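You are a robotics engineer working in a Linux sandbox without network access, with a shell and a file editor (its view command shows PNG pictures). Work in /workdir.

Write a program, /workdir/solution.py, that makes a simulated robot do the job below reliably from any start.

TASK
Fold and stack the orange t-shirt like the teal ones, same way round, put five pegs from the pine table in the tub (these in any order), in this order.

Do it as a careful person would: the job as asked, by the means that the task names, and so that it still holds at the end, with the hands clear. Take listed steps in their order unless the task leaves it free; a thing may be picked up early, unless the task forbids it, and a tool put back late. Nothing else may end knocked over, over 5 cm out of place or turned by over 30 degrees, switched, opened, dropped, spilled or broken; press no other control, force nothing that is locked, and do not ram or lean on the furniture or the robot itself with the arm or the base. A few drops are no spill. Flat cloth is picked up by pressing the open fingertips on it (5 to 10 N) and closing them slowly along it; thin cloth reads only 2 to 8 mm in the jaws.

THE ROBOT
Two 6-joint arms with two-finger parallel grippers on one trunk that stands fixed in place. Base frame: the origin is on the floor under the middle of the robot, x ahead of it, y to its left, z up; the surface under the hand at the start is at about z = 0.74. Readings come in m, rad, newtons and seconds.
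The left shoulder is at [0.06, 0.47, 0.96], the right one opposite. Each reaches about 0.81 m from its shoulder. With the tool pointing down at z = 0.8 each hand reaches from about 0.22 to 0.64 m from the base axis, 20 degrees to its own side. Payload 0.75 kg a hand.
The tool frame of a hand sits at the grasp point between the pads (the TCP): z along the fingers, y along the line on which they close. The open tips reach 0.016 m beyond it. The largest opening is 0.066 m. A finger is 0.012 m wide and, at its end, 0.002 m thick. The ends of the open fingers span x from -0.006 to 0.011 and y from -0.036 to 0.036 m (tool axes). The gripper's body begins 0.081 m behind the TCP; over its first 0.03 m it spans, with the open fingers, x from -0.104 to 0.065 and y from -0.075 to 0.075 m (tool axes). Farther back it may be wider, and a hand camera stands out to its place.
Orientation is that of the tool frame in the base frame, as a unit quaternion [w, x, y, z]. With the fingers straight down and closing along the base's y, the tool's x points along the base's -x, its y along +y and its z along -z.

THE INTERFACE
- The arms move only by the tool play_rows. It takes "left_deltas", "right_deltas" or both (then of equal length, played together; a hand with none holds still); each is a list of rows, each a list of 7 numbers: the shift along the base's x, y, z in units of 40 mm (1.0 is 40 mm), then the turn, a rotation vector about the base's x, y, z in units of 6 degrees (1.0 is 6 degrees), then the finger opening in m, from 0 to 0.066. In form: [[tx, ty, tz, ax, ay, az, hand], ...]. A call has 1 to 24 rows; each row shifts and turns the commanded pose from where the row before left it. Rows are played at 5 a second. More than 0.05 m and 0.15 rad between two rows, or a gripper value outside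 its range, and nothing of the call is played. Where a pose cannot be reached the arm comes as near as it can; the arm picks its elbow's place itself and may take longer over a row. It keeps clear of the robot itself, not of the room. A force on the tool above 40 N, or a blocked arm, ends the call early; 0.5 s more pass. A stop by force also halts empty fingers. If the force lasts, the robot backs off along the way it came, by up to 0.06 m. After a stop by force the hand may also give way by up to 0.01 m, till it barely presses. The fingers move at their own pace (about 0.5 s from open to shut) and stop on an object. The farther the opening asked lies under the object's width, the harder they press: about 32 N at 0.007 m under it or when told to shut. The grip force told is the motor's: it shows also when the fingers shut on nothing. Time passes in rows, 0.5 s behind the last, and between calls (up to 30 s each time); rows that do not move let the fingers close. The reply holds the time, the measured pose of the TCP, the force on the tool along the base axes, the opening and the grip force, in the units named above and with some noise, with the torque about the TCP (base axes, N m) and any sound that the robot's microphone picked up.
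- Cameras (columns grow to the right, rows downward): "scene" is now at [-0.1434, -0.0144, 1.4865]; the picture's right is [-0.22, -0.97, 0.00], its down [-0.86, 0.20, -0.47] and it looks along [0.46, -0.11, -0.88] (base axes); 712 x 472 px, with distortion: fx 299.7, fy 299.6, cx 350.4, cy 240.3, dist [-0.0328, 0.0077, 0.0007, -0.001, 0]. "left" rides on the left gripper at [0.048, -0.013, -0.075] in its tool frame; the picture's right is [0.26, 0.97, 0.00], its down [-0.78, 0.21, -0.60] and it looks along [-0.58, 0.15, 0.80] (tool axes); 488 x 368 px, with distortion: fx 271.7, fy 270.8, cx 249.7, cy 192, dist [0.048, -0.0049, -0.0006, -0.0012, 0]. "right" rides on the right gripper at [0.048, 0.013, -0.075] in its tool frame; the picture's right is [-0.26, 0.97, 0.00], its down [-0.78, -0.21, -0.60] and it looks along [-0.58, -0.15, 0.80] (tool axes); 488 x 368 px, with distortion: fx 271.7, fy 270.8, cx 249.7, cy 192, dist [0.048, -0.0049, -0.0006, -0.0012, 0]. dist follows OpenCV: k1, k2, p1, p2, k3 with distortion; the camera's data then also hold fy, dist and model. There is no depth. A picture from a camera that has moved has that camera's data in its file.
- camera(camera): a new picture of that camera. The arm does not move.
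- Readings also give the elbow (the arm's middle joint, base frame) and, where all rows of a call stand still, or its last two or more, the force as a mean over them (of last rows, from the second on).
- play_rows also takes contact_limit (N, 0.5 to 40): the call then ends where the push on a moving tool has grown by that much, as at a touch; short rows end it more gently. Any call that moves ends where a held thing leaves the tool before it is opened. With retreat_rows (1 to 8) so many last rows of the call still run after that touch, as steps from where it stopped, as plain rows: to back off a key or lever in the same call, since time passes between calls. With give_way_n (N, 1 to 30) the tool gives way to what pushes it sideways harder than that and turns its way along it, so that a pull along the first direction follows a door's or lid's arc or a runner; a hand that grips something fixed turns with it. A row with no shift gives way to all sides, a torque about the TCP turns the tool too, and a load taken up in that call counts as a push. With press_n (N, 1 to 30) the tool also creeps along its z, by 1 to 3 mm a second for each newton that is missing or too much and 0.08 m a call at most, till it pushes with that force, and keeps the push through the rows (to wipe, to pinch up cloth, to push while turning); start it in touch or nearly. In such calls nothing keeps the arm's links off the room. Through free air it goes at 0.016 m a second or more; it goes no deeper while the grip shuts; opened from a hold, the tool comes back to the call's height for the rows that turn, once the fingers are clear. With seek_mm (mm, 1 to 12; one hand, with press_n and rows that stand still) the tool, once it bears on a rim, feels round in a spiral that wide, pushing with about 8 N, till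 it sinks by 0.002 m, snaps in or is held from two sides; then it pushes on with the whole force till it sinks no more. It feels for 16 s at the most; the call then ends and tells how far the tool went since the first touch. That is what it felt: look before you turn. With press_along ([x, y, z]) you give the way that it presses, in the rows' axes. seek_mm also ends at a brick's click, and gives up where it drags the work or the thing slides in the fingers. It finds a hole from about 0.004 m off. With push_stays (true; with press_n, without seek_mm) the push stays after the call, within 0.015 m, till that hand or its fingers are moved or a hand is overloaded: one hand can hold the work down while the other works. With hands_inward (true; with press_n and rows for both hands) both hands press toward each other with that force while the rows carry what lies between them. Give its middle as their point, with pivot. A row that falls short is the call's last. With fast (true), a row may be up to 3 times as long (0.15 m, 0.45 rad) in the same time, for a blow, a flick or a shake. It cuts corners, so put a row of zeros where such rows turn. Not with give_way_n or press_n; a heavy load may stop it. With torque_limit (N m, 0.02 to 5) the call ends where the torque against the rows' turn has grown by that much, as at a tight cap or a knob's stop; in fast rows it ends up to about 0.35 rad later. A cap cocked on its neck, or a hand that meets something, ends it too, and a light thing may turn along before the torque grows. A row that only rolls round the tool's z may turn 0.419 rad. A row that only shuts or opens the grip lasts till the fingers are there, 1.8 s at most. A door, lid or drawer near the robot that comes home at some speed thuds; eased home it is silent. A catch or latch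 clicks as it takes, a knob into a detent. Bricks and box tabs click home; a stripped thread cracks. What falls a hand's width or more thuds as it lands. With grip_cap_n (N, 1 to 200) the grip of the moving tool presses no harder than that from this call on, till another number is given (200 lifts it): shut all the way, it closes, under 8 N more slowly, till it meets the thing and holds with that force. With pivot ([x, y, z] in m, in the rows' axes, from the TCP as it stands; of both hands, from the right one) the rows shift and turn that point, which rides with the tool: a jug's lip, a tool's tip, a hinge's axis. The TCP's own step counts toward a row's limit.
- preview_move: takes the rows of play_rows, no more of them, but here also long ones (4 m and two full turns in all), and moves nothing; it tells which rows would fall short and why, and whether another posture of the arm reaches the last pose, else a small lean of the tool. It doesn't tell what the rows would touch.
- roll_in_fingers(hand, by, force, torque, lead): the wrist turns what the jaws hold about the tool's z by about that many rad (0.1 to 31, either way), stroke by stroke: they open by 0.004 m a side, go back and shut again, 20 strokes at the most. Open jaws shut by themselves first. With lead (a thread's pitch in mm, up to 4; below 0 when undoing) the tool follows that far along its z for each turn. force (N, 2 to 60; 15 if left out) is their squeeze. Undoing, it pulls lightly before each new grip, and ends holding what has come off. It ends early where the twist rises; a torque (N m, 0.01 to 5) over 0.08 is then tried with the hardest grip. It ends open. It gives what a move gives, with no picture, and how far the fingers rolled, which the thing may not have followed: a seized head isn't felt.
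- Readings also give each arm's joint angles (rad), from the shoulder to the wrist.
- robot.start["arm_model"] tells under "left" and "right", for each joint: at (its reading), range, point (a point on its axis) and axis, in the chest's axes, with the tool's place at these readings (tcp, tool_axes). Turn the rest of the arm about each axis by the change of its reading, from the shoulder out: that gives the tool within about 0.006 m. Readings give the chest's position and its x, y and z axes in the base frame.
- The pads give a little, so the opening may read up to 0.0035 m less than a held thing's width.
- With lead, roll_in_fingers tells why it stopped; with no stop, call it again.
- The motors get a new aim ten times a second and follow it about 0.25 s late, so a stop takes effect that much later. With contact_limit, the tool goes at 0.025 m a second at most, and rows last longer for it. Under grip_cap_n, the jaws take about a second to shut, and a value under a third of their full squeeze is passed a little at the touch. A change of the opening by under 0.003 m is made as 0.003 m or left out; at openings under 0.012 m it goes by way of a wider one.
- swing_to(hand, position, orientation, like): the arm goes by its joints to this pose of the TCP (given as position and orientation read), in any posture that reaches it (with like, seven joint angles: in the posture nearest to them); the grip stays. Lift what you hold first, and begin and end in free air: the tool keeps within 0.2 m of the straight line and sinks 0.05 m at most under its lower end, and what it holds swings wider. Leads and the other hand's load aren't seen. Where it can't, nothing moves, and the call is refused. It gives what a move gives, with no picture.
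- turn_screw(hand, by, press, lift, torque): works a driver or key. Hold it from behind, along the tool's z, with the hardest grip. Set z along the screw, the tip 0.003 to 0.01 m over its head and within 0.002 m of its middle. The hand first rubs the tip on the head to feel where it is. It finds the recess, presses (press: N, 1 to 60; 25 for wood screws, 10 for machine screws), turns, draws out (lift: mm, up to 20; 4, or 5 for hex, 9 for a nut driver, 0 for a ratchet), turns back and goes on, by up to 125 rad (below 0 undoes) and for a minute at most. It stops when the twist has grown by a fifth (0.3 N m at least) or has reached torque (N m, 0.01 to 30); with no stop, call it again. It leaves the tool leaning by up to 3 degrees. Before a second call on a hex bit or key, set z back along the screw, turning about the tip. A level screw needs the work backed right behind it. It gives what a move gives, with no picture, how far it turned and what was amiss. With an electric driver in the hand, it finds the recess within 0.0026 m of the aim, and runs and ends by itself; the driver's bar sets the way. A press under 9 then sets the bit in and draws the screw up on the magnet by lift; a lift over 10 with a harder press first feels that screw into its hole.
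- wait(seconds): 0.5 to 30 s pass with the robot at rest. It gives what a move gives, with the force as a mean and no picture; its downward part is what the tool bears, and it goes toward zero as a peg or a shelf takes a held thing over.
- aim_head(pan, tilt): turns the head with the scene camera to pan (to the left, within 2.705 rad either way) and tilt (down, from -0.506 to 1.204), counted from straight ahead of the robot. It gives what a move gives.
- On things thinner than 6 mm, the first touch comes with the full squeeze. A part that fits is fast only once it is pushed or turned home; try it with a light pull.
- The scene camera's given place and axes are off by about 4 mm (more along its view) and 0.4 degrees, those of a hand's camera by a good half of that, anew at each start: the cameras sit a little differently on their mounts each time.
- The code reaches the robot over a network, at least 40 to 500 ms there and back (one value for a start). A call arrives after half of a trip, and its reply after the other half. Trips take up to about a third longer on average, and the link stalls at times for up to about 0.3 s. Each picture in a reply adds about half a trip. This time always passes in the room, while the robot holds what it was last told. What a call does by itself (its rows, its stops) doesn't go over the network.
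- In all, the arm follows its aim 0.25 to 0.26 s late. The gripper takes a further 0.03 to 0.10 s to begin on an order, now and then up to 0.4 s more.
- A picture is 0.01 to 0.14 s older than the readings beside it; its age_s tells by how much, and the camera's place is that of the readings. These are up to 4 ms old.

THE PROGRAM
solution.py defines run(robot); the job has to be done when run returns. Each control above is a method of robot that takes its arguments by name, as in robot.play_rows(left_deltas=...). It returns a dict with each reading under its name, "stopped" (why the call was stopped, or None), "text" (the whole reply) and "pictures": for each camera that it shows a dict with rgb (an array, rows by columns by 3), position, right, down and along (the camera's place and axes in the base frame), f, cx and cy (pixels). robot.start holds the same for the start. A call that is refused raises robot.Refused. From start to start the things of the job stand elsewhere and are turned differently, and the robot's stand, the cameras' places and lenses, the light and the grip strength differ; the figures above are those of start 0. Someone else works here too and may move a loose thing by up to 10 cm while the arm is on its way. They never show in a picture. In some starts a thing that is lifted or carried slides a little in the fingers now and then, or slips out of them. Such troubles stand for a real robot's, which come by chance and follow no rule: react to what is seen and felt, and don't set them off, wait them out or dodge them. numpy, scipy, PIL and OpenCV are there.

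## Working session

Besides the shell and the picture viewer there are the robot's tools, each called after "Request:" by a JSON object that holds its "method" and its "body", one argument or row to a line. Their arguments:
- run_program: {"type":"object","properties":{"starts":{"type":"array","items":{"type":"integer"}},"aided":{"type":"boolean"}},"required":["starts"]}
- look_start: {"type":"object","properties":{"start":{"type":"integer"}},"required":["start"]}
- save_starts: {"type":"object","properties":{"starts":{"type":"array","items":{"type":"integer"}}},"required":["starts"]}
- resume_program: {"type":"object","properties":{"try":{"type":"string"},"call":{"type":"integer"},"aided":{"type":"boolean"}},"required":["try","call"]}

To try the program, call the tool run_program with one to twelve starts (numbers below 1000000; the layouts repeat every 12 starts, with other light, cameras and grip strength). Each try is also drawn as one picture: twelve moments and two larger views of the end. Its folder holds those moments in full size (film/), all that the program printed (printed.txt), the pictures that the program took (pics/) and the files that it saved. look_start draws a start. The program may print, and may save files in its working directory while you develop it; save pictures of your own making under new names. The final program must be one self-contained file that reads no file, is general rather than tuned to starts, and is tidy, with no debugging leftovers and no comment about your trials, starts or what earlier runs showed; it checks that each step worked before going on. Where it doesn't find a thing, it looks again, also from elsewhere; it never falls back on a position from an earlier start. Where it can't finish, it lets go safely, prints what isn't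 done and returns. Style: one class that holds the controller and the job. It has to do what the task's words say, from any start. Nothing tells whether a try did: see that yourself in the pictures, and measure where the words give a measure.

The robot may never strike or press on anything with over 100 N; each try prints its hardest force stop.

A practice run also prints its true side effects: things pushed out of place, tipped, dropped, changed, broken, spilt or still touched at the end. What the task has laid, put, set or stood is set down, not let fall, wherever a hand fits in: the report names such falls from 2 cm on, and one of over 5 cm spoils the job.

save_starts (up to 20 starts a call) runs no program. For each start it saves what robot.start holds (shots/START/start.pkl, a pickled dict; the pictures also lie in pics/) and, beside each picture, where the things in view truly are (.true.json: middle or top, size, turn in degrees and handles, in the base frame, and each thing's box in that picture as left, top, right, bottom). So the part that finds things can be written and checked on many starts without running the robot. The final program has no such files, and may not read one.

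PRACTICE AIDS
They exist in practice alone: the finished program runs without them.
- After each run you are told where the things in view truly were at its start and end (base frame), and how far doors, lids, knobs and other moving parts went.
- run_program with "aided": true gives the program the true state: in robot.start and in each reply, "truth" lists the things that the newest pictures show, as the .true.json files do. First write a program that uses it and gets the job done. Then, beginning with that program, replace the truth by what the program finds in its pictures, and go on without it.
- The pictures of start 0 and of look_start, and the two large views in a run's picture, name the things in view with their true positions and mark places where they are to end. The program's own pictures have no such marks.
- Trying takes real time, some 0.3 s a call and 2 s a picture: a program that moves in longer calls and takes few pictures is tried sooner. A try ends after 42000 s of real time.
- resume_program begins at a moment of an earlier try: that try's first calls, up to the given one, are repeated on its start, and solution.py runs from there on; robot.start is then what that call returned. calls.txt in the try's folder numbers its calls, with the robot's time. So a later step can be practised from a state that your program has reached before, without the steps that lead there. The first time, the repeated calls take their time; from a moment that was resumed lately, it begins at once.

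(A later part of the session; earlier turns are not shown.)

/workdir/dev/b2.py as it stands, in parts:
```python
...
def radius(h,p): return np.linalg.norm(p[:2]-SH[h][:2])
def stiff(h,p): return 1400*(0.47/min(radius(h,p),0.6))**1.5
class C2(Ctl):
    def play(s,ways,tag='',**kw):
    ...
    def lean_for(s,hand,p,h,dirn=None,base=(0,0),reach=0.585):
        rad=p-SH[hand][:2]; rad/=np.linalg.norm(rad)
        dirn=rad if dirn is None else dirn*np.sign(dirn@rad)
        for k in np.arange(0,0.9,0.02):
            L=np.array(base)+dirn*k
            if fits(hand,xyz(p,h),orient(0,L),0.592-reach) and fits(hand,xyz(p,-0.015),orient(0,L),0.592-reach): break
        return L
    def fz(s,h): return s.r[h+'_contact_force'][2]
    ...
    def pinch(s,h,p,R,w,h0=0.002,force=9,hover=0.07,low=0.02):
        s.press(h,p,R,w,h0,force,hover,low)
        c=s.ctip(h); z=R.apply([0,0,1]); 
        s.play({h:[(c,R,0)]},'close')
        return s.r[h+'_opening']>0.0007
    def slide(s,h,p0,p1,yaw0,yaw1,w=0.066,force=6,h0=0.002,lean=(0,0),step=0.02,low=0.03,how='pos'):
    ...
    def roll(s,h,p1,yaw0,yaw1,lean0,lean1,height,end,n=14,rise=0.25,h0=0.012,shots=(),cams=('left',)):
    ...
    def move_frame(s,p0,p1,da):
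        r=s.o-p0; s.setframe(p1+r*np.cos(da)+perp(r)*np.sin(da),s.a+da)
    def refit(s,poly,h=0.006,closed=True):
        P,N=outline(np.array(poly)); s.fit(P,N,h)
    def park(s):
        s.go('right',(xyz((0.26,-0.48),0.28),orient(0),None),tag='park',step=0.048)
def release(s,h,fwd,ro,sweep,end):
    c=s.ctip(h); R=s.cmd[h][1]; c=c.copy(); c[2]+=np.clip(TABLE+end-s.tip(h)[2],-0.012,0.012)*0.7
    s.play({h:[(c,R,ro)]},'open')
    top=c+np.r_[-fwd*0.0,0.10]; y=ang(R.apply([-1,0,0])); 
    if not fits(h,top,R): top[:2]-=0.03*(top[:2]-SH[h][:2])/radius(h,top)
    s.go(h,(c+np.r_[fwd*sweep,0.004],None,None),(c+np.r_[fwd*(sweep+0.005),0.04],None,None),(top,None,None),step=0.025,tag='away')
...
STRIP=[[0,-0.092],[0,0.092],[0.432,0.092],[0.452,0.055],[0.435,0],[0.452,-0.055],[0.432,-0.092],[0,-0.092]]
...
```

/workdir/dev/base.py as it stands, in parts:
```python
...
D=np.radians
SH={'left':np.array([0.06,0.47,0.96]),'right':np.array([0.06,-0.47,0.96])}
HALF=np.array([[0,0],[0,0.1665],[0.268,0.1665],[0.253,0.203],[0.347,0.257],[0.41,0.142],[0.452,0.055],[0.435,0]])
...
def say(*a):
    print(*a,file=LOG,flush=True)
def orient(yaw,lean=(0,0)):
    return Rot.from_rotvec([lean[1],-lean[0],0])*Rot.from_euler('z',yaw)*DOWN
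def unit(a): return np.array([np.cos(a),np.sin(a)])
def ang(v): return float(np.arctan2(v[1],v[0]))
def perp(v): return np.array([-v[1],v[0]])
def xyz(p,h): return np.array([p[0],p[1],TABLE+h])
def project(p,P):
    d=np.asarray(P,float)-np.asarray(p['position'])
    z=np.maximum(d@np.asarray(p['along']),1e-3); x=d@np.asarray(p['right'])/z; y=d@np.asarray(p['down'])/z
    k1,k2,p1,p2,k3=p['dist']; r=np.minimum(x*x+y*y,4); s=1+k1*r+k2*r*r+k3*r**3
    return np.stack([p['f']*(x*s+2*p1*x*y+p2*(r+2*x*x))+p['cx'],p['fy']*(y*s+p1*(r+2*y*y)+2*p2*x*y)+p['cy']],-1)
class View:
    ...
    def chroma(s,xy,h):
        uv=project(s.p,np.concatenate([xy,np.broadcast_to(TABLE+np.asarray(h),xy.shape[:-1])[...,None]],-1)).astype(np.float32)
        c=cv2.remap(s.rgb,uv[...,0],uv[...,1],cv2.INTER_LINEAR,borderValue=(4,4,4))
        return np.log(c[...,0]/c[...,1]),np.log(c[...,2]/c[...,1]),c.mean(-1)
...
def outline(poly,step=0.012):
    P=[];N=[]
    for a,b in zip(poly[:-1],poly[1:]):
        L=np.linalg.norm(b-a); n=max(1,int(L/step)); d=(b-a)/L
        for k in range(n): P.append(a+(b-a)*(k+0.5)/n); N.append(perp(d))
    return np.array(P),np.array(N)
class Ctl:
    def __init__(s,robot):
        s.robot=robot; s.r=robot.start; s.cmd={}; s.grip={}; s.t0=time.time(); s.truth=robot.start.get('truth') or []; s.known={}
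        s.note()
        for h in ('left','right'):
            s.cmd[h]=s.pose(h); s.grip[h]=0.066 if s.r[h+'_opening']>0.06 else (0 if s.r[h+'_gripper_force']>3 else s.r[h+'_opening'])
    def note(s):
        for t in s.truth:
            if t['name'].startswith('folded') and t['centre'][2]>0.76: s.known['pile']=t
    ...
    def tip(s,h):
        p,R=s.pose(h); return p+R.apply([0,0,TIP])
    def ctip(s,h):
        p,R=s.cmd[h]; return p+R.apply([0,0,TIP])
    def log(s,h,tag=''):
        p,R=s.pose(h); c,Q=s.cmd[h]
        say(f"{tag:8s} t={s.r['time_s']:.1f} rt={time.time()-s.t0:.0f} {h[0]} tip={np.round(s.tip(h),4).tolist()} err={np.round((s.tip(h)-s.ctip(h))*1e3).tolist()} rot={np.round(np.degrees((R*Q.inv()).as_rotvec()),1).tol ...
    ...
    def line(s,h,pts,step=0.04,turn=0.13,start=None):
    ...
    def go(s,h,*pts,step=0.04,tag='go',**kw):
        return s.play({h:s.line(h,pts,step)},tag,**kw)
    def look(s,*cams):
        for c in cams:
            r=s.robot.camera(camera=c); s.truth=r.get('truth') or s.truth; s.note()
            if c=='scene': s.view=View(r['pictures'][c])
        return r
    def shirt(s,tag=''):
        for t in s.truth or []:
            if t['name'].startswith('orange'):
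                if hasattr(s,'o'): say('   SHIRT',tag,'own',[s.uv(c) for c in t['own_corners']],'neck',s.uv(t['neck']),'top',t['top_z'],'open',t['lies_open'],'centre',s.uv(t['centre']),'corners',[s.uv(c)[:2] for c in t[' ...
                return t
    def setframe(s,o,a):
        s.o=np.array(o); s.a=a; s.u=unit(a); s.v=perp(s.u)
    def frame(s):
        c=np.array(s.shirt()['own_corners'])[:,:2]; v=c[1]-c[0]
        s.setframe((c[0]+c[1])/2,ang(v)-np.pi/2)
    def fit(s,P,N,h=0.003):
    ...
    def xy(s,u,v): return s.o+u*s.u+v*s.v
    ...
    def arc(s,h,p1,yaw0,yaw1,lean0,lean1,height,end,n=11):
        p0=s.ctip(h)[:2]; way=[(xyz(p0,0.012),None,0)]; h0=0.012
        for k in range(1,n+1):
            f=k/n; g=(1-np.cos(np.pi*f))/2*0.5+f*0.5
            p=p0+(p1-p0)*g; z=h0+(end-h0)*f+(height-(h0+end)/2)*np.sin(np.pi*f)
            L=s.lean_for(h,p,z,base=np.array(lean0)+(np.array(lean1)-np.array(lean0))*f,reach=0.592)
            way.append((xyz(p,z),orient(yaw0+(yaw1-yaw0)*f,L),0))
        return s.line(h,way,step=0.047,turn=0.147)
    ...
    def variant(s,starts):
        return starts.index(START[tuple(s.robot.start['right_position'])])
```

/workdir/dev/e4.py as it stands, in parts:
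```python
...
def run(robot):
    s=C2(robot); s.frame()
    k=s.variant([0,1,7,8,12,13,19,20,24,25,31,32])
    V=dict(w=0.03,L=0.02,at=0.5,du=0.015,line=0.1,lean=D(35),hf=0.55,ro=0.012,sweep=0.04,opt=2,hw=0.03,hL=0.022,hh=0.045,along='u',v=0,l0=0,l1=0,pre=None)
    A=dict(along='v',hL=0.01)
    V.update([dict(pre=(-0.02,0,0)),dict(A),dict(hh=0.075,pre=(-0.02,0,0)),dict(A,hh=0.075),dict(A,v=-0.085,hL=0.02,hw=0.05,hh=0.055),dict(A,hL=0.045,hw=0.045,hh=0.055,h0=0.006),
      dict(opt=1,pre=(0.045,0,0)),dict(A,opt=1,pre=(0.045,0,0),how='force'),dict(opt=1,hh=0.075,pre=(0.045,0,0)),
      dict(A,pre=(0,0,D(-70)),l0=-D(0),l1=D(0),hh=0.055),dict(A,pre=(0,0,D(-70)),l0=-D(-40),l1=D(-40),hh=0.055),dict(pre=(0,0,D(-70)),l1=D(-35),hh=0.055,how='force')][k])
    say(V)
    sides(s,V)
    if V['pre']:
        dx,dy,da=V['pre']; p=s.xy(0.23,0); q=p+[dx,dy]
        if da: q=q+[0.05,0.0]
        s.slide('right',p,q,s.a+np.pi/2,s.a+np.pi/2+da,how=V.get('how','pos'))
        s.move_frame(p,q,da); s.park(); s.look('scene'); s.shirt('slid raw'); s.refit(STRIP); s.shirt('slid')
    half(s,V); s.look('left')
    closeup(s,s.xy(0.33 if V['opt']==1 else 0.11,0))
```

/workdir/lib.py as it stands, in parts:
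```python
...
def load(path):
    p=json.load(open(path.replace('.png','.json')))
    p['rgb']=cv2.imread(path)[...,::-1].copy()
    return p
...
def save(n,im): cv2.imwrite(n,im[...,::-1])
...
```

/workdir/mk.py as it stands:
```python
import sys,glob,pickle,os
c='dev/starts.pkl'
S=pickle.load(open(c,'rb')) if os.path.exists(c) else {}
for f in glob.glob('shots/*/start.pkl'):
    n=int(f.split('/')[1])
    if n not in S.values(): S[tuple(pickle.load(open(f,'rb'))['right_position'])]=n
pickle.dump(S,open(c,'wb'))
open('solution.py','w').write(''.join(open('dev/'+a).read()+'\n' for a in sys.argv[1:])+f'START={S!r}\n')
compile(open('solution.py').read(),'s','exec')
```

View /workdir/pics/m.png

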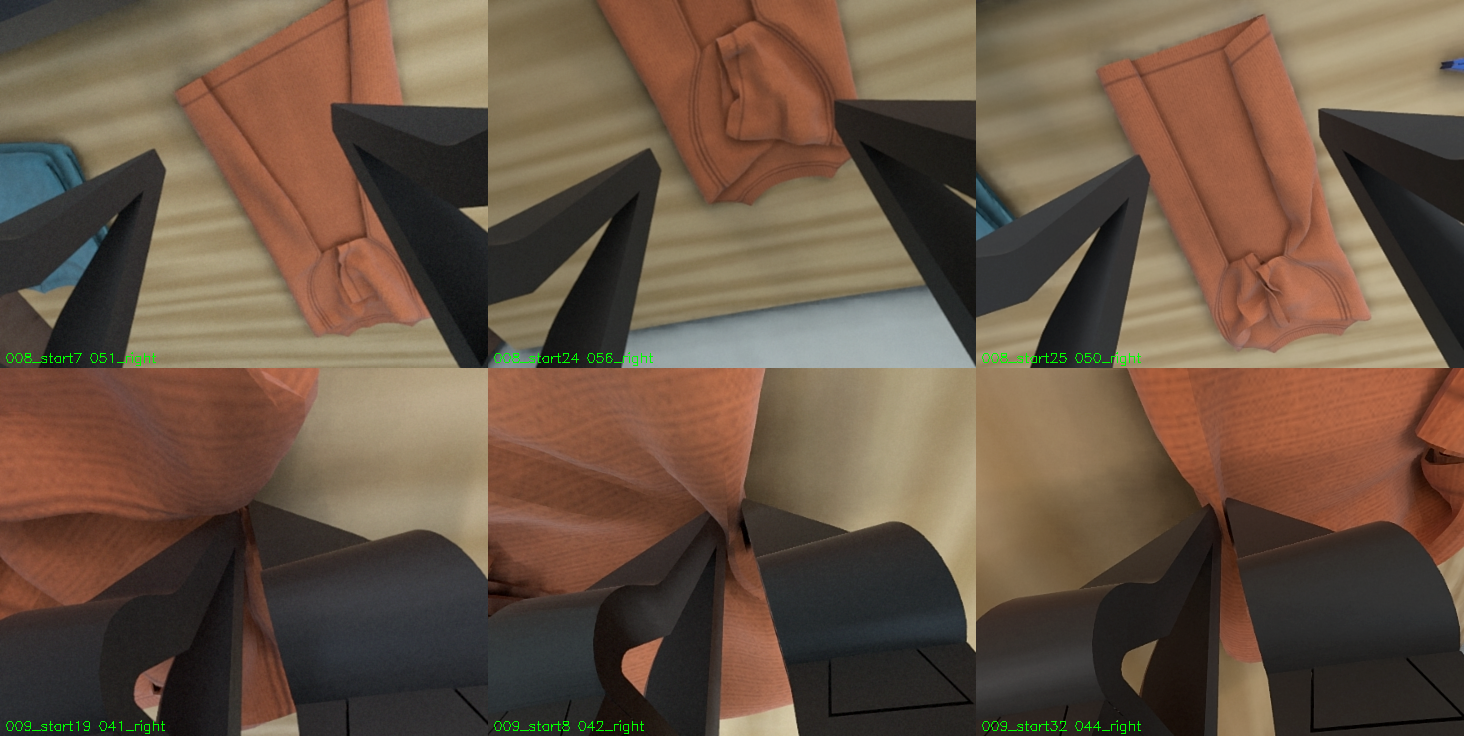

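```bash
cd /workdir; cat > t1.py <<'E'
import glob
from lib import *
ims=[]
for f in ['runs/009_start19/pics/041_right.png','runs/009_start32/pics/044_right.png','runs/008_start20/pics/036_right.png','runs/008_start0/pics/034_right.png','runs/006_start13/pics/007_right.png','runs/006_start8/pics/022_right.png']:
    p=load(f); c=cv2.GaussianBlur(p['rgb'].astype(np.float32),(0,0),1)+4
    a=np.log(c[...,0]/c[...,1]); b=np.log(c[...,2]/c[...,1]); l=c.mean(-1)
    q=load(f[:-13]+'000_right.png'); c0=cv2.GaussianBlur(q['rgb'].astype(np.float32),(0,0),1)+4
    A=np.log(c0[...,0]/c0[...,1]); B=np.log(c0[...,2]/c0[...,1]); m=(B<-0.12)&(A>-0.05)&(A<0.36); a0,b0=np.median(A[m]),np.median(B[m])
    o=(a-a0)/0.4; print(f,a0.round(2),b0.round(2),m.mean().round(2),np.median(c0.mean(-1)[m]),np.percentile(l[b>b0+0.2],[50,95]).round(),np.median(o[o>0.5]).round(2))
    v=np.zeros_like(p['rgb']); v[(o>=0.5)]=(255,120,0); v[(np.abs(o)<0.35)&(b<b0+0.15)]=(200,200,120); v[(o>0.35)&(o<0.5)]=(255,0,255)
    ims.append(cv2.resize(v,None,fx=.5,fy=.5,interpolation=cv2.INTER_NEAREST))
save('pics/m.png',np.hstack(ims))
E
python t1.py
```

```text
runs/009_start19/pics/041_right.png 0.12 -0.25 0.3 133.55284 [37. 51.] 1.14
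runs/009_start32/pics/044_right.png 0.2 -0.35 0.37 99.87256 [32. 48.] 1.09
runs/008_start20/pics/036_right.png 0.08 -0.2 0.28 122.32176 [38. 52.] 1.08
runs/008_start0/pics/034_right.png 0.22 -0.33 0.33 113.545105 [30. 41.] 1.06
runs/006_start13/pics/007_right.png 0.14 -0.32 0.44 144.57092 [49. 62.] 1.11
runs/006_start8/pics/022_right.png 0.09 -0.27 0.35 135.27097 [42. 76.] 1.04
```

View /workdir/pics/m.png

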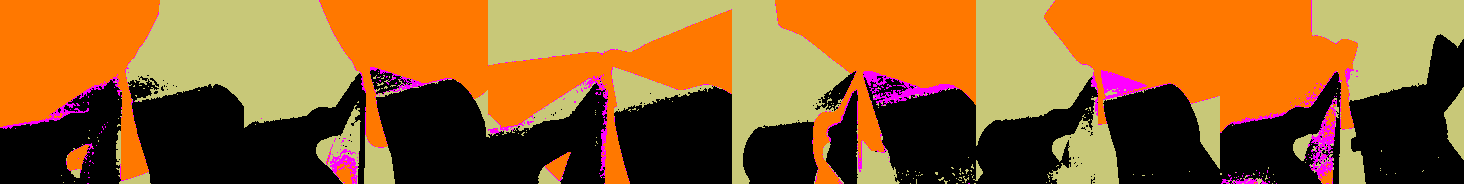

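```bash
cd /workdir; cat > dev/b3.py <<'E'
def table_colour(p):
    c=cv2.GaussianBlur(p['rgb'].astype(np.float32),(0,0),1)+4
    a,b,l=np.log(c[...,0]/c[...,1]),np.log(c[...,2]/c[...,1]),c.mean(-1)
    m=(b<-0.12)&(a>-0.05)&(a<0.36)&(l>60)
    return np.median(a[m]),np.median(b[m]),np.median(l[m])
class HandView(View):
    def __init__(s,p,ref):
        s.p=p; s.rgb=cv2.GaussianBlur(p['rgb'].astype(np.float32),(0,0),1)+4; s.a0,s.b0,s.l0=ref
    def edges(s,pts,nrm,h,back=0.03,out=0.03):
        t=np.arange(-back-0.004,out+0.004,0.0005)
        a,b,l=s.chroma(pts[:,None]+t[None,:,None]*nrm[:,None],h); o=(a-s.a0)/0.4; lit=(l>0.42*s.l0)&(b<s.b0+0.18)
        res=np.full(len(pts),np.nan)
        for i in range(len(pts)):
            for k in sorted(np.nonzero((o[i,8:-9]>=0.55)&(o[i,9:-8]<0.55))[0]+8,key=lambda k:abs(t[k])):
                if lit[i,k-8:k-2].all() and lit[i,k+4:k+9].all() and (o[i,k+4:k+9]<0.4).all() and (o[i,k-8:k-2]>0.7).all(): res[i]=t[k]; break
        return res
class C3(C2):
    def __init__(s,robot):
        super().__init__(robot); s.bias=np.zeros(2)
        s.ref={h:table_colour(robot.start['pictures'][h]) for h in ('left','right') if h in robot.start['pictures']}
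    def look(s,*cams):
        for c in cams:
            r=s.robot.camera(camera=c); s.truth=r.get('truth') or s.truth; s.note(); p=r['pictures'][c]
            if c=='scene': p['position']=np.array(p['position'])+np.r_[s.bias,0]; s.view=View(p)
            else: s.hview=HandView(p,s.ref.setdefault(c,table_colour(p)))
    def peek(s,h,poly,height=0.003):
        s.look(h); P,N=outline(np.array(poly),0.005); M=np.array([s.u,s.v]); p=s.o+P@M; n=N@M; e=np.zeros(2)
        for reach in (0.03,0.012):
            d=s.hview.edges(p+e,n,height,reach,reach); k=~np.isnan(d)
            if k.sum()<3: say('   PEEK none'); return e
            A=n[k]; w=np.ones(k.sum())
            for _ in range(8):
                x=np.linalg.solve((A.T*w)@A+0.2*np.eye(2),(A.T*w)@d[k]); w=1/(1+((A@x-d[k])/0.003)**2)
            e=e+x
        say('   PEEK',np.round(M@e*1e3,1),k.sum(),'of',len(k),np.sqrt(np.mean((A@x-d[k])**2)).round(4)); return e
    def press(s,h,p,R,w,h0=0.002,force=8,hover=0.07,low=0.02,poly=None,ph=0.003):
        s.go(h,(xyz(p,hover),R,w),(xyz(p,low+h0),R,w),tag='above'); s.e=np.zeros(2)
        e=s.ctip(h)-s.tip(h); k=stiff(h,p)
        if poly is not None:
            s.e=s.peek(h,poly,ph); p=p+s.e; s.setframe(s.o+s.e,s.a)
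            if np.linalg.norm(s.e)>0.005:
                s.go(h,(xyz(p,low+h0+0.012),R,w),(xyz(p,low+h0-0.004),R,w),tag='above'); e=s.ctip(h)-s.tip(h)
        s.go(h,(xyz(p,h0-force/k)+e*[0.8,0.8,1],R,w),step=0.012,tag='down')
        for _ in range(3):
            d=force+5-s.fz(h)
            if -8<d<3: break
            s.go(h,(s.ctip(h)-[0,0,np.clip(d/k,-0.004,0.006)],R,w),tag='more')
    def pinch(s,h,p,R,w,h0=0.002,force=9,**kw):
        s.press(h,p,R,w,h0,force,**kw); t=s.r['time_s']
        s.play({h:[(s.ctip(h),R,0)]},'close')
        if s.r['time_s']-t>3 or s.r[h+'_gripper_force']<10:
            say('   TEXT',s.r['text'][:300].replace('\n',' | '),'....',s.r['text'][-300:].replace('\n',' | '))
            s.play({h:[(s.ctip(h)+[0,0,0.004],R,0)]*3},'close2')
        return s.r[h+'_opening']>0.0007
    def clear(s,h,height=0.11):
        p=s.tip(h)[:2]; y=ang(s.cmd[h][1].apply([-1,0,0]))
        if radius(h,p)>0.55: p=p-0.03*(p-SH[h][:2])/radius(h,p)
        s.go(h,(xyz(p,height),orient(y,s.lean_for(h,p,height)),None),tag='away')
def side(s,sg,V):
    h='right'; w=V['w']; L=V['L']
    lo,hi=HALF[3]*[1,sg],HALF[4]*[1,sg]; e=lo+(hi-lo)*V['at']; n=np.array([0.5,-sg*0.866])
    poly=np.array([[0.2,0.1665],HALF[2],HALF[3],HALF[4]])*[1,sg]; poly=poly[::sg]
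    if V['ridge']: a=m=e+n*0.012; y0=-sg*D(60); y1=sg*D(60); off=0
    else: a=e+n*(L-w/2); m=e+n*L; y0=sg*D(30); y1=-y0; off=sg*(w/2*0.8-0.004)
    b=np.array([m[0]+V['du'],2*sg*V['line']-m[1]+off-sg*V['more']])
    l0=s.lean_for(h,s.xy(*a),0.05,unit(s.a+y0))
    s.pinch(h,s.xy(*a),orient(s.a+y0,l0),w,poly=poly)
    if sg<0: s.bias+=s.e
    s.play({h:s.arc(h,s.xy(*b),s.a+y0,s.a+y1,l0,s.v*sg*V['lean'],V['hf']*abs(m[1]-sg*V['line']),V['end'])},'arc')
    release(s,h,-sg*s.v,V['ro'],V['sweep'],V['end']+0.002)
    if V['stroke']:
        s.look('scene'); s.shirt('prestroke')
        p,q=s.xy(0.335,sg*0.055),s.xy(0.335,-sg*0.085); y=s.a+np.pi/2; z=V['stroke']+(0.004 if sg>0 else 0)
        R0,R1=(orient(y,s.lean_for(h,x,0.05,base=s.v*sg*D(25))) for x in (p,q))
        s.go(h,(xyz(p,0.07),R0,0.05),(xyz(p,z),R0,0.05),tag='above')
        s.go(h,(xyz(q,z),R1,None),step=0.02,tag='stroke'); s.clear(h)
    s.park(); s.look('scene')
def sides(s,V):
    s.play({'left':s.line('left',[(xyz((0.50,0.10),0.16),orient(-np.pi/2-0.12,(-0.08,-D(40))),0.066)]),'right':s.line('right',[(xyz((0.26,-0.48),0.28),orient(0),None)])},'obs')
    s.look('scene')
    P,N=outline(HALF); s.fit(np.r_[P,P*[1,-1]],np.r_[N,N*[1,-1]]); s.shirt('start')
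    side(s,-1,V)
    s.fit(np.r_[P,P[-4:]*[1,-1]],np.r_[N,N[-4:]*[1,-1]]); s.shirt('right')
    side(s,1,V); s.refit(STRIP); s.shirt('left')
    say('   EDGE R',np.round(s.side(-1)[1],3)[::3].tolist(),'\n   EDGE L',np.round(s.side(1)[1],3)[::3].tolist())
def snap(s,p,hh=0.16):
    q=p+[0.0,0]; s.go('right',(xyz(q,hh),orient(0,s.lean_for('right',q,hh,base=(0,0))),0.066)); s.look('right')
def edge(s,pts,n,h=0.012):
    d=s.view.edges(np.array([s.xy(*p) for p in pts]),np.tile(n,(len(pts),1)),h,0.05,0.05)
    return 0. if np.isnan(d).all() else float(np.nanmedian(d))
E
cat > dev/e6.py <<'E'
def hem(s,V):
    h='right'; a=s.xy(V['hL'],0)
    l0=-s.u*D(np.interp(a[0],[0.2,0.26],[22,0]))
    for _ in range(2):
        if s.pinch(h,s.xy(V['hL'],0),orient(s.a,l0),V['hw'],hover=0.07,low=0.03,poly=[[0,-0.06],[0,0.06]],h0=0.003): break
    b=s.xy(0.43-V['hL'],0)
    s.roll(h,b,s.a,s.a,l0,np.zeros(2),V['hh'],0.028,n=V['n'],rise=V['rise'],shots=V['shots'])
    c=s.ctip(h); s.play({h:[(c,s.cmd[h][1],max(0.02,V['hw']))]},'open')
    s.go(h,(c+[0,0,0.025],None,None),tag='away'); s.clear(h)
    s.park(); s.look('scene','left'); s.shirt('half')
def measure(s):
    uf=0.215-edge(s,[(0.215,v) for v in (-0.05,-0.03,-0.015,0,0.015,0.03,0.05)],-s.u,0.01)
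    vl=0.095+edge(s,[(u,0.095) for u in (0.26,0.28,0.3,0.32,0.34)],s.v); vr=-0.095-edge(s,[(u,-0.095) for u in (0.26,0.28,0.3,0.32,0.34)],-s.v,0.025)
    say('   PACK',round(uf,3),round(vl,3),round(vr,3)); return uf,vl,vr
def transfer(s,V):
    h='right'; t=s.known['pile']; C=np.array(t['centre'][:2]); A=D(t['yaw']+90); U=unit(A); W=perp(U)
    P=lambda u,v,z: xyz(C+u*U+v*W,z)
    uf,vl,vr=measure(s); vm=(vl+vr)/2
    if V['slide']:
        p=s.xy(uf+0.04,vm); q=p-s.u*0.15-s.v*0.02
        s.slide(h,p,q,s.a,s.a,h0=0.008,low=0.05,how='force',force=V['slide']); s.move_frame(p,q,0); s.park(); s.look('scene'); s.shirt('slid raw')
        s.refit([[uf,vr],[uf,vl],[0.432,vl],[0.452,0.055],[0.435,0],[0.452,-0.055],[0.432,vr],[uf,vr]],0.012); s.shirt('slid')
        uf,vl,vr=measure(s)
    um=(uf+0.44)/2; w=V['tw']; L=V['tL']; H=V['H']
    ln=V['pl']; a=s.xy(um,vl-L+w/2*np.cos(ln)); l0=s.lean_for(h,a,0.05,s.u,base=-s.v*ln)
    s.pinch(h,a,orient(s.a,l0),w,h0=0.006+w/2*np.sin(ln),hover=0.1,low=0.05,poly=[[uf+0.02,vl],[um+0.03,vl]],ph=0.018); s.look(h)
    a=s.ctip(h)[:2]; end=P(0,-0.085,0.068); via=P(0,0.12,0)
    pts=[(1-f)**2*a+2*f*(1-f)*via[:2]+f*f*end[:2] for f in np.linspace(0,1,200)]; S=np.r_[0,np.cumsum(np.linalg.norm(np.diff(pts,axis=0),axis=1))]; T=S[-1]
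    way=[(xyz(a,0.02),None,0)]; n=int(T/0.03)
    for k in range(1,n+1):
        d=T*k/n; p=pts[min(199,np.searchsorted(S,d))]
        z=np.interp(d,[0,0.03,0.06,0.1,min(T-0.2,0.3),T-0.13,T],[0.02,0.6*H,0.85*H,H,max(H,0.11),max(H,0.11),0.068])
        way.append((xyz(p,z),orient(s.a+(A-s.a)*k/n,s.lean_for(h,p,z,base=np.interp(k/n,[0,1],[1,0])*-s.v*ln+W*D(35)*k/n)),0))
    for i,j in ((0,n//3),(n//3,2*n//3),(2*n//3,n+1)):
        s.go(h,*way[i:j],step=0.047,tag='carry'); s.look('left')
    c=s.ctip(h); s.play({h:[(c,s.cmd[h][1],0.035)]},'open')
    s.go(h,(c-s.cmd[h][1].apply([0,0,0.05]),None,None),(c+[0.02,-0.02,0.16],None,None),tag='away')
    s.go(h,(xyz((0.42,-0.2),0.3),orient(0),0.066)); s.look('scene','left'); s.shirt('end')
    snap(s,C-[0.04,0],0.2)
def run(robot):
    s=C3(robot); s.frame()
    k=s.variant([0,1,7,8,12,13,19,20,24,25,31,32])
    V=dict(w=0.03,L=0.018,at=0.5,du=0.015,line=0.1,lean=D(35),hf=0.55,ro=0.012,sweep=0.04,end=0.016,more=0,stroke=0,ridge=0,
        hw=0.03,hL=0.012,hh=0.06,n=14,rise=0.25,shots=(5,10),tw=0.05,tL=0.04,pl=0,H=0.09,slide=0)
    V.update([{},dict(du=0),dict(du=0,more=0.015),dict(L=0.012),dict(hf=0.35,du=0.005),dict(stroke=0.01),dict(at=0.68,du=0.005),dict(ridge=1,sweep=0.01,ro=0.025),dict(lean=D(48),du=0.005),dict(end=0.03,hf=0.7,du=0.005),dict(stroke=0.005,du=0),dict(du=-0.015,sweep=0.055)][k])
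    V.update([{},dict(hh=0.075),dict(hh=0.095),dict(hh=0.13,rise=0.4),dict(hh=0.19,rise=0.5),dict(hw=0.05),dict(hw=0.05,hh=0.09),dict(hw=0.066,hh=0.075),dict(hw=0.066,hh=0.13,rise=0.4),dict(n=9,shots=(),hh=0.07),dict(n=9,shots=(),hh=0.1),dict(hL=0.007,hw=0.022,hh=0.07)][k])
    V.update([{},dict(slide=5),dict(H=0.12),dict(slide=5,H=0.075),dict(pl=D(30)),dict(slide=3,tL=0.03,tw=0.045)][k%6])
    say(V)
    sides(s,V); snap(s,s.xy(0.25,0)); hem(s,V); snap(s,s.xy(0.25,0)); transfer(s,V)
E
python mk.py base.py b2.py b3.py e6.py; python - <<'E'
import pickle
print(pickle.load(open('/workdir/shots/0/start.pkl','rb'))['pictures'].keys())
E
```

```text
dict_keys(['scene', 'right', 'left'])
```

Request:
{"method": "run_program", "body": {
  "starts": [0,1,7,8,12,13,19,20,24,25,31,32],
  "aided": true
}}

```text
start 0: the program ran to its end; ended at 83 s after 61 calls; force stops 0; side effects: none; picture: runs/010_start0/film.png
truly, at the start (base frame, m): orange t-shirt middle [0.441, -0.265, 0.742], its own corners (two of the hem, then the upper outer ends) [[0.228, -0.454, 0.742], [0.193, -0.123, 0.742], [0.529, -0.001, 0.743], [0.582, -0.504, 0.743]], the middle of its top edge [0.643, -0.243, 0.742], 100% lying open; peg middle [0.304, 0.161, 0.748], turned 112.0 degrees; peg tub top [0.739, 0.26, 0.744], turned 75.0 degrees; peg middle [0.327, -0.06, 0.748], turned -169.0 degrees; peg middle [0.59, 0.117, 0.748], turned -60.0 degrees; peg middle [0.236, 0.002, 0.748], turned 89.0 degrees; peg middle [0.469, 0.12, 0.748], turned -23.0 degrees
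truly, at the end (base frame, m): orange t-shirt middle [0.377, -0.618, 0.803], its own corners (two of the hem, then the upper outer ends) [[0.458, -0.564, 0.786], [0.404, -0.651, 0.794], [0.402, -0.585, 0.801], [0.384, -0.65, 0.807]], the middle of its top edge [0.464, -0.627, 0.797], 23% lying open; peg middle [0.304, 0.161, 0.748], turned 112.0 degrees; peg middle [0.327, -0.06, 0.748], turned -169.0 degrees; peg middle [0.59, 0.117, 0.748], turned -60.0 degrees; peg middle [0.236, 0.002, 0.748], turned 89.0 degrees; peg middle [0.469, 0.12, 0.748], turned -23.0 degrees; folded teal t-shirt middle [0.356, -0.616, 0.771], turned -90.0 degrees; folded teal t-shirt middle [0.355, -0.613, 0.75], turned -93.0 degrees; tub middle [0.739, 0.26, 0.762], turned 75.0 degrees

start 1: the program ran to its end; ended at 107 s after 71 calls; force stops 0; side effects: none; picture: runs/010_start1/film.png
truly, at the start (base frame, m): orange t-shirt middle [0.441, -0.264, 0.742], its own corners (two of the hem, then the upper outer ends) [[0.228, -0.454, 0.742], [0.193, -0.123, 0.742], [0.529, -0.001, 0.743], [0.582, -0.503, 0.743]], the middle of its top edge [0.643, -0.243, 0.742], 100% lying open; peg middle [0.417, 0.182, 0.748], turned -141.0 degrees; peg tub top [0.699, 0.211, 0.744], turned -175.0 degrees; peg middle [0.51, 0.152, 0.748], turned 153.0 degrees; peg middle [0.346, -0.03, 0.748], turned -105.0 degrees; peg middle [0.472, 0.042, 0.748], turned -131.0 degrees; peg middle [0.368, 0.058, 0.748], turned -47.0 degrees
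truly, at the end (base frame, m): orange t-shirt middle [0.369, -0.634, 0.8], its own corners (two of the hem, then the upper outer ends) [[0.345, -0.59, 0.783], [0.346, -0.618, 0.785], [0.399, -0.657, 0.801], [0.406, -0.652, 0.809]], the middle of its top edge [0.444, -0.624, 0.789], 28% lying open; peg middle [0.417, 0.182, 0.748], turned -141.0 degrees; peg middle [0.51, 0.152, 0.748], turned 153.0 degrees; peg middle [0.346, -0.03, 0.748], turned -105.0 degrees; peg middle [0.472, 0.042, 0.748], turned -131.0 degrees; peg middle [0.368, 0.058, 0.748], turned -47.0 degrees; folded teal t-shirt middle [0.36, -0.651, 0.771], turned -80.0 degrees; folded teal t-shirt middle [0.36, -0.642, 0.75], turned -83.0 degrees; tub middle [0.699, 0.211, 0.762], turned -175.0 degrees

start 7: the program ran to its end; ended at 81 s after 62 calls; force stops 0; side effects: none; picture: runs/010_start7/film.png
truly, at the start (base frame, m): orange t-shirt middle [0.456, -0.265, 0.742], its own corners (two of the hem, then the upper outer ends) [[0.253, -0.466, 0.742], [0.201, -0.137, 0.742], [0.53, 0.002, 0.743], [0.609, -0.497, 0.743]], the middle of its top edge [0.656, -0.234, 0.742], 100% lying open; peg middle [0.279, -0.047, 0.748], turned 59.0 degrees; peg tub top [0.727, 0.302, 0.744], turned -100.0 degrees; peg middle [0.403, 0.048, 0.748], turned -93.0 degrees; peg middle [0.268, 0.188, 0.748], turned -10.0 degrees; peg middle [0.536, 0.031, 0.748], turned -4.0 degrees; peg middle [0.574, 0.121, 0.748], turned 94.0 degrees; tub middle [0.727, 0.302, 0.762], turned -100.0 degrees
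truly, at the end (base frame, m): orange t-shirt middle [0.371, -0.645, 0.804], its own corners (two of the hem, then the upper outer ends) [[0.408, -0.628, 0.783], [0.34, -0.642, 0.783], [0.41, -0.603, 0.818], [0.396, -0.672, 0.795]], the middle of its top edge [0.486, -0.648, 0.782], 23% lying open; peg middle [0.279, -0.047, 0.748], turned 59.0 degrees; peg tub top [0.727, 0.302, 0.744], turned -100.0 degrees; peg middle [0.403, 0.048, 0.748], turned -93.0 degrees; peg middle [0.268, 0.188, 0.748], turned -10.0 degrees; peg middle [0.536, 0.031, 0.748], turned -4.0 degrees; peg middle [0.574, 0.121, 0.748], turned 94.0 degrees; folded teal t-shirt middle [0.367, -0.649, 0.771], turned -97.0 degrees; folded teal t-shirt middle [0.365, -0.651, 0.75], turned -99.0 degrees; tub middle [0.727, 0.302, 0.762], turned -100.0 degrees

start 8: the program ran to its end; ended at 94 s after 69 calls; force stops 0; side effects: none; picture: runs/010_start8/film.png
truly, at the start (base frame, m): orange t-shirt middle [0.441, -0.265, 0.742], its own corners (two of the hem, then the upper outer ends) [[0.228, -0.454, 0.742], [0.193, -0.123, 0.742], [0.529, -0.001, 0.743], [0.582, -0.504, 0.743]], the middle of its top edge [0.643, -0.243, 0.742], 100% lying open; peg middle [0.479, 0.058, 0.748], turned 35.0 degrees; peg tub top [0.687, 0.298, 0.744], turned 105.0 degrees; peg middle [0.379, 0.184, 0.748], turned -112.0 degrees; peg middle [0.361, 0.087, 0.748], turned -169.0 degrees; peg middle [0.577, 0.062, 0.748], turned 154.0 degrees; peg middle [0.347, 0.01, 0.748], turned 170.0 degrees
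truly, at the end (base frame, m): orange t-shirt middle [0.363, -0.604, 0.795], its own corners (two of the hem, then the upper outer ends) [[0.451, -0.528, 0.744], [0.411, -0.615, 0.787], [0.364, -0.623, 0.799], [0.389, -0.622, 0.814]], the middle of its top edge [0.457, -0.61, 0.783], 27% lying open; peg middle [0.479, 0.058, 0.748], turned 35.0 degrees; peg tub top [0.687, 0.298, 0.744], turned 105.0 degrees; peg middle [0.379, 0.184, 0.748], turned -112.0 degrees; peg middle [0.361, 0.087, 0.748], turned -169.0 degrees; peg middle [0.577, 0.062, 0.748], turned 154.0 degrees; peg middle [0.347, 0.01, 0.748], turned 170.0 degrees; folded teal t-shirt middle [0.36, -0.629, 0.771], turned -72.0 degrees; folded teal t-shirt middle [0.358, -0.623, 0.75], turned -74.0 degrees; tub middle [0.687, 0.298, 0.762], turned 105.0 degrees

start 12: the program ran to its end; ended at 96 s after 61 calls; force stops 0; side effects: none; picture: runs/010_start12/film.png
truly, at the start (base frame, m): orange t-shirt middle [0.441, -0.265, 0.742], its own corners (two of the hem, then the upper outer ends) [[0.228, -0.454, 0.742], [0.193, -0.123, 0.742], [0.529, -0.001, 0.743], [0.582, -0.504, 0.743]], the middle of its top edge [0.643, -0.243, 0.742], 100% lying open; peg middle [0.304, 0.161, 0.748], turned 112.0 degrees; peg tub top [0.739, 0.26, 0.744], turned 75.0 degrees; peg middle [0.327, -0.06, 0.748], turned -169.0 degrees; peg middle [0.59, 0.117, 0.748], turned -60.0 degrees; peg middle [0.236, 0.002, 0.748], turned 89.0 degrees; peg middle [0.469, 0.12, 0.748], turned -23.0 degrees; tub middle [0.739, 0.26, 0.762], turned 75.0 degrees
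truly, at the end (base frame, m): orange t-shirt middle [0.39, -0.53, 0.771], its own corners (two of the hem, then the upper outer ends) [[0.513, -0.569, 0.741], [0.339, -0.698, 0.783], [0.246, -0.455, 0.745], [0.354, -0.452, 0.754]], the middle of its top edge [0.373, -0.359, 0.741], 44% lying open; peg middle [0.304, 0.161, 0.748], turned 112.0 degrees; peg middle [0.327, -0.06, 0.748], turned -169.0 degrees; peg middle [0.59, 0.117, 0.748], turned -60.0 degrees; peg middle [0.236, 0.002, 0.748], turned 89.0 degrees; peg middle [0.469, 0.12, 0.748], turned -23.0 degrees; folded teal t-shirt middle [0.356, -0.62, 0.771], turned -92.0 degrees; folded teal t-shirt middle [0.354, -0.615, 0.75], turned -93.0 degrees; tub middle [0.739, 0.26, 0.762], turned 75.0 degrees

start 13: the program ran to its end; ended at 125 s after 78 calls; force stops 0; side effects: none; picture: runs/010_start13/film.png
truly, at the start (base frame, m): orange t-shirt middle [0.441, -0.264, 0.742], its own corners (two of the hem, then the upper outer ends) [[0.228, -0.454, 0.742], [0.193, -0.123, 0.742], [0.529, -0.001, 0.743], [0.582, -0.503, 0.743]], the middle of its top edge [0.643, -0.243, 0.742], 100% lying open; peg middle [0.417, 0.182, 0.748], turned -141.0 degrees; peg tub top [0.699, 0.211, 0.744], turned -175.0 degrees; peg middle [0.51, 0.152, 0.748], turned 153.0 degrees; peg middle [0.346, -0.03, 0.748], turned -105.0 degrees; peg middle [0.472, 0.042, 0.748], turned -131.0 degrees; peg middle [0.368, 0.058, 0.748], turned -47.0 degrees; tub middle [0.699, 0.211, 0.762], turned -175.0 degrees
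truly, at the end (base frame, m): orange t-shirt middle [0.352, -0.608, 0.787], its own corners (two of the hem, then the upper outer ends) [[0.5, -0.539, 0.75], [0.445, -0.678, 0.784], [0.329, -0.547, 0.801], [0.271, -0.571, 0.761]], the middle of its top edge [0.281, -0.484, 0.742], 35% lying open; peg middle [0.417, 0.182, 0.748], turned -141.0 degrees; peg middle [0.51, 0.152, 0.748], turned 153.0 degrees; peg middle [0.346, -0.03, 0.748], turned -105.0 degrees; peg middle [0.469, 0.044, 0.748], turned -132.0 degrees; peg middle [0.368, 0.058, 0.748], turned -47.0 degrees; folded teal t-shirt middle [0.362, -0.668, 0.771], turned -81.0 degrees; folded teal t-shirt middle [0.36, -0.647, 0.75], turned -84.0 degrees; tub middle [0.699, 0.211, 0.762], turned -175.0 degrees

start 19: the program ran to its end; ended at 92 s after 62 calls; force stops 0; side effects: none; picture: runs/010_start19/film.png
truly, at the start (base frame, m): orange t-shirt middle [0.456, -0.265, 0.742], its own corners (two of the hem, then the upper outer ends) [[0.253, -0.466, 0.742], [0.201, -0.137, 0.742], [0.53, 0.002, 0.743], [0.609, -0.497, 0.743]], the middle of its top edge [0.656, -0.234, 0.742], 100% lying open; peg middle [0.279, -0.047, 0.748], turned 59.0 degrees; peg tub top [0.727, 0.302, 0.744], turned -100.0 degrees; peg middle [0.403, 0.048, 0.748], turned -93.0 degrees; peg middle [0.268, 0.188, 0.748], turned -10.0 degrees; peg middle [0.536, 0.031, 0.748], turned -4.0 degrees; peg middle [0.574, 0.121, 0.748], turned 94.0 degrees; tub middle [0.727, 0.302, 0.762], turned -100.0 degrees
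truly, at the end (base frame, m): orange t-shirt middle [0.377, -0.638, 0.803], its own corners (two of the hem, then the upper outer ends) [[0.404, -0.622, 0.793], [0.405, -0.674, 0.783], [0.398, -0.602, 0.817], [0.372, -0.649, 0.815]], the middle of its top edge [0.459, -0.66, 0.789], 22% lying open; peg middle [0.279, -0.047, 0.748], turned 59.0 degrees; peg tub top [0.727, 0.302, 0.744], turned -100.0 degrees; peg middle [0.403, 0.048, 0.748], turned -93.0 degrees; peg middle [0.268, 0.188, 0.748], turned -10.0 degrees; peg middle [0.536, 0.031, 0.748], turned -4.0 degrees; peg middle [0.574, 0.121, 0.748], turned 94.0 degrees; folded teal t-shirt middle [0.362, -0.661, 0.771], turned -94.0 degrees; folded teal t-shirt middle [0.365, -0.651, 0.75], turned -99.0 degrees; tub middle [0.727, 0.302, 0.762], turned -100.0 degrees

start 20: the program ran to its end; ended at 109 s after 71 calls; force stops 0; side effects: none; picture: runs/010_start20/film.png
truly, at the start (base frame, m): orange t-shirt middle [0.441, -0.265, 0.742], its own corners (two of the hem, then the upper outer ends) [[0.228, -0.454, 0.742], [0.193, -0.123, 0.742], [0.529, -0.001, 0.743], [0.582, -0.504, 0.743]], the middle of its top edge [0.643, -0.243, 0.742], 100% lying open; peg middle [0.479, 0.058, 0.748], turned 35.0 degrees; peg tub top [0.687, 0.298, 0.744], turned 105.0 degrees; peg middle [0.379, 0.184, 0.748], turned -112.0 degrees; peg middle [0.361, 0.087, 0.748], turned -169.0 degrees; peg middle [0.577, 0.062, 0.748], turned 154.0 degrees; peg middle [0.347, 0.01, 0.748], turned 170.0 degrees
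truly, at the end (base frame, m): orange t-shirt middle [0.354, -0.633, 0.802], its own corners (two of the hem, then the upper outer ends) [[0.423, -0.526, 0.787], [0.376, -0.673, 0.783], [0.3, -0.561, 0.835], [0.341, -0.629, 0.806]], the middle of its top edge [0.434, -0.614, 0.796], 24% lying open; peg middle [0.479, 0.058, 0.748], turned 35.0 degrees; peg tub top [0.687, 0.298, 0.744], turned 105.0 degrees; peg middle [0.379, 0.184, 0.748], turned -112.0 degrees; peg middle [0.361, 0.087, 0.748], turned -169.0 degrees; peg middle [0.577, 0.062, 0.748], turned 154.0 degrees; peg middle [0.347, 0.01, 0.748], turned 170.0 degrees; folded teal t-shirt middle [0.36, -0.631, 0.771], turned -70.0 degrees; folded teal t-shirt middle [0.358, -0.623, 0.75], turned -74.0 degrees; tub middle [0.687, 0.298, 0.762], turned 105.0 degrees

start 24: the program ran to its end; ended at 105 s after 60 calls; force stops 0; side effects: none; picture: runs/010_start24/film.png
truly, at the start (base frame, m): orange t-shirt middle [0.441, -0.265, 0.742], its own corners (two of the hem, then the upper outer ends) [[0.228, -0.454, 0.742], [0.193, -0.123, 0.742], [0.529, -0.001, 0.743], [0.582, -0.504, 0.743]], the middle of its top edge [0.643, -0.243, 0.742], 100% lying open; peg middle [0.304, 0.161, 0.748], turned 112.0 degrees; peg tub top [0.739, 0.26, 0.744], turned 75.0 degrees; peg middle [0.327, -0.06, 0.748], turned -169.0 degrees; peg middle [0.59, 0.117, 0.748], turned -60.0 degrees; peg middle [0.236, 0.002, 0.748], turned 89.0 degrees; peg middle [0.469, 0.12, 0.748], turned -23.0 degrees
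truly, at the end (base frame, m): orange t-shirt middle [0.358, -0.612, 0.805], its own corners (two of the hem, then the upper outer ends) [[0.409, -0.529, 0.783], [0.389, -0.616, 0.783], [0.373, -0.58, 0.819], [0.359, -0.643, 0.815]], the middle of its top edge [0.445, -0.615, 0.789], 22% lying open; peg middle [0.304, 0.161, 0.748], turned 112.0 degrees; peg middle [0.327, -0.06, 0.748], turned -169.0 degrees; peg middle [0.59, 0.117, 0.748], turned -60.0 degrees; peg middle [0.236, 0.002, 0.748], turned 89.0 degrees; peg middle [0.469, 0.12, 0.748], turned -23.0 degrees; folded teal t-shirt middle [0.356, -0.616, 0.771], turned -90.0 degrees; folded teal t-shirt middle [0.355, -0.613, 0.75], turned -93.0 degrees; tub middle [0.739, 0.26, 0.762], turned 75.0 degrees

start 25: the program ran to its end; ended at 95 s after 68 calls; force stops 0; side effects: none; picture: runs/010_start25/film.png
truly, at the start (base frame, m): orange t-shirt middle [0.441, -0.265, 0.742], its own corners (two of the hem, then the upper outer ends) [[0.228, -0.454, 0.742], [0.193, -0.123, 0.742], [0.529, -0.001, 0.743], [0.582, -0.504, 0.743]], the middle of its top edge [0.643, -0.243, 0.742], 100% lying open; peg middle [0.417, 0.182, 0.748], turned -141.0 degrees; peg tub top [0.699, 0.21, 0.744], turned -175.0 degrees; peg middle [0.51, 0.151, 0.748], turned 153.0 degrees; peg middle [0.346, -0.03, 0.748], turned -105.0 degrees; peg middle [0.472, 0.042, 0.748], turned -131.0 degrees; peg middle [0.368, 0.057, 0.748], turned -48.0 degrees
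truly, at the end (base frame, m): orange t-shirt middle [0.377, -0.642, 0.799], its own corners (two of the hem, then the upper outer ends) [[0.422, -0.543, 0.783], [0.417, -0.71, 0.786], [0.367, -0.669, 0.806], [0.396, -0.641, 0.805]], the middle of its top edge [0.471, -0.627, 0.782], 27% lying open; peg middle [0.417, 0.182, 0.748], turned -141.0 degrees; peg tub top [0.699, 0.21, 0.744], turned -175.0 degrees; peg middle [0.51, 0.151, 0.748], turned 153.0 degrees; peg middle [0.346, -0.03, 0.748], turned -105.0 degrees; peg middle [0.472, 0.042, 0.748], turned -131.0 degrees; peg middle [0.368, 0.057, 0.748], turned -48.0 degrees; folded teal t-shirt middle [0.36, -0.652, 0.771], turned -81.0 degrees; folded teal t-shirt middle [0.36, -0.642, 0.75], turned -83.0 degrees; tub middle [0.699, 0.21, 0.762], turned -175.0 degrees

start 31: the program ran to its end; ended at 105 s after 67 calls; force stops 0; side effects: none; picture: runs/010_start31/film.png
truly, at the start (base frame, m): orange t-shirt middle [0.456, -0.265, 0.742], its own corners (two of the hem, then the upper outer ends) [[0.253, -0.466, 0.742], [0.201, -0.137, 0.742], [0.53, 0.002, 0.743], [0.609, -0.497, 0.743]], the middle of its top edge [0.656, -0.234, 0.742], 100% lying open; peg middle [0.279, -0.047, 0.748], turned 59.0 degrees; peg tub top [0.727, 0.302, 0.744], turned -100.0 degrees; peg middle [0.403, 0.048, 0.748], turned -93.0 degrees; peg middle [0.268, 0.188, 0.748], turned -10.0 degrees; peg middle [0.536, 0.031, 0.748], turned -4.0 degrees; peg middle [0.574, 0.121, 0.748], turned 94.0 degrees; tub middle [0.727, 0.302, 0.762], turned -100.0 degrees
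truly, at the end (base frame, m): orange t-shirt middle [0.348, -0.575, 0.779], its own corners (two of the hem, then the upper outer ends) [[0.183, -0.462, 0.748], [0.322, -0.428, 0.747], [0.378, -0.612, 0.783], [0.401, -0.558, 0.759]], the middle of its top edge [0.436, -0.627, 0.783], 35% lying open; peg middle [0.279, -0.047, 0.748], turned 59.0 degrees; peg tub top [0.727, 0.302, 0.744], turned -100.0 degrees; peg middle [0.403, 0.048, 0.748], turned -93.0 degrees; peg middle [0.268, 0.188, 0.748], turned -10.0 degrees; peg middle [0.536, 0.031, 0.748], turned -4.0 degrees; peg middle [0.574, 0.121, 0.748], turned 94.0 degrees; folded teal t-shirt middle [0.367, -0.649, 0.771], turned -97.0 degrees; folded teal t-shirt middle [0.365, -0.651, 0.75], turned -99.0 degrees; tub middle [0.727, 0.302, 0.762], turned -100.0 degrees

start 32: the program ran to its end; ended at 112 s after 67 calls; force stops 0; side effects: none; picture: runs/010_start32/film.png
truly, at the start (base frame, m): orange t-shirt middle [0.441, -0.264, 0.742], its own corners (two of the hem, then the upper outer ends) [[0.228, -0.454, 0.742], [0.193, -0.123, 0.742], [0.529, -0.001, 0.743], [0.582, -0.503, 0.743]], the middle of its top edge [0.643, -0.243, 0.742], 100% lying open; peg middle [0.479, 0.058, 0.748], turned 35.0 degrees; peg tub top [0.687, 0.298, 0.744], turned 105.0 degrees; peg middle [0.379, 0.184, 0.748], turned -112.0 degrees; peg middle [0.361, 0.087, 0.748], turned -169.0 degrees; peg middle [0.577, 0.063, 0.748], turned 154.0 degrees; peg middle [0.347, 0.01, 0.748], turned 170.0 degrees
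truly, at the end (base frame, m): orange t-shirt middle [0.35, -0.591, 0.791], its own corners (two of the hem, then the upper outer ends) [[0.29, -0.597, 0.796], [0.353, -0.562, 0.793], [0.387, -0.572, 0.79], [0.383, -0.639, 0.805]], the middle of its top edge [0.445, -0.573, 0.781], 26% lying open; peg middle [0.479, 0.058, 0.748], turned 35.0 degrees; peg tub top [0.687, 0.298, 0.744], turned 105.0 degrees; peg middle [0.379, 0.184, 0.748], turned -112.0 degrees; peg middle [0.361, 0.087, 0.748], turned -169.0 degrees; peg middle [0.577, 0.063, 0.748], turned 154.0 degrees; peg middle [0.347, 0.01, 0.748], turned 170.0 degrees; folded teal t-shirt middle [0.37, -0.677, 0.771], turned -69.0 degrees; folded teal t-shirt middle [0.358, -0.628, 0.75], turned -74.0 degrees; tub middle [0.687, 0.298, 0.762], turned 105.0 degrees
```

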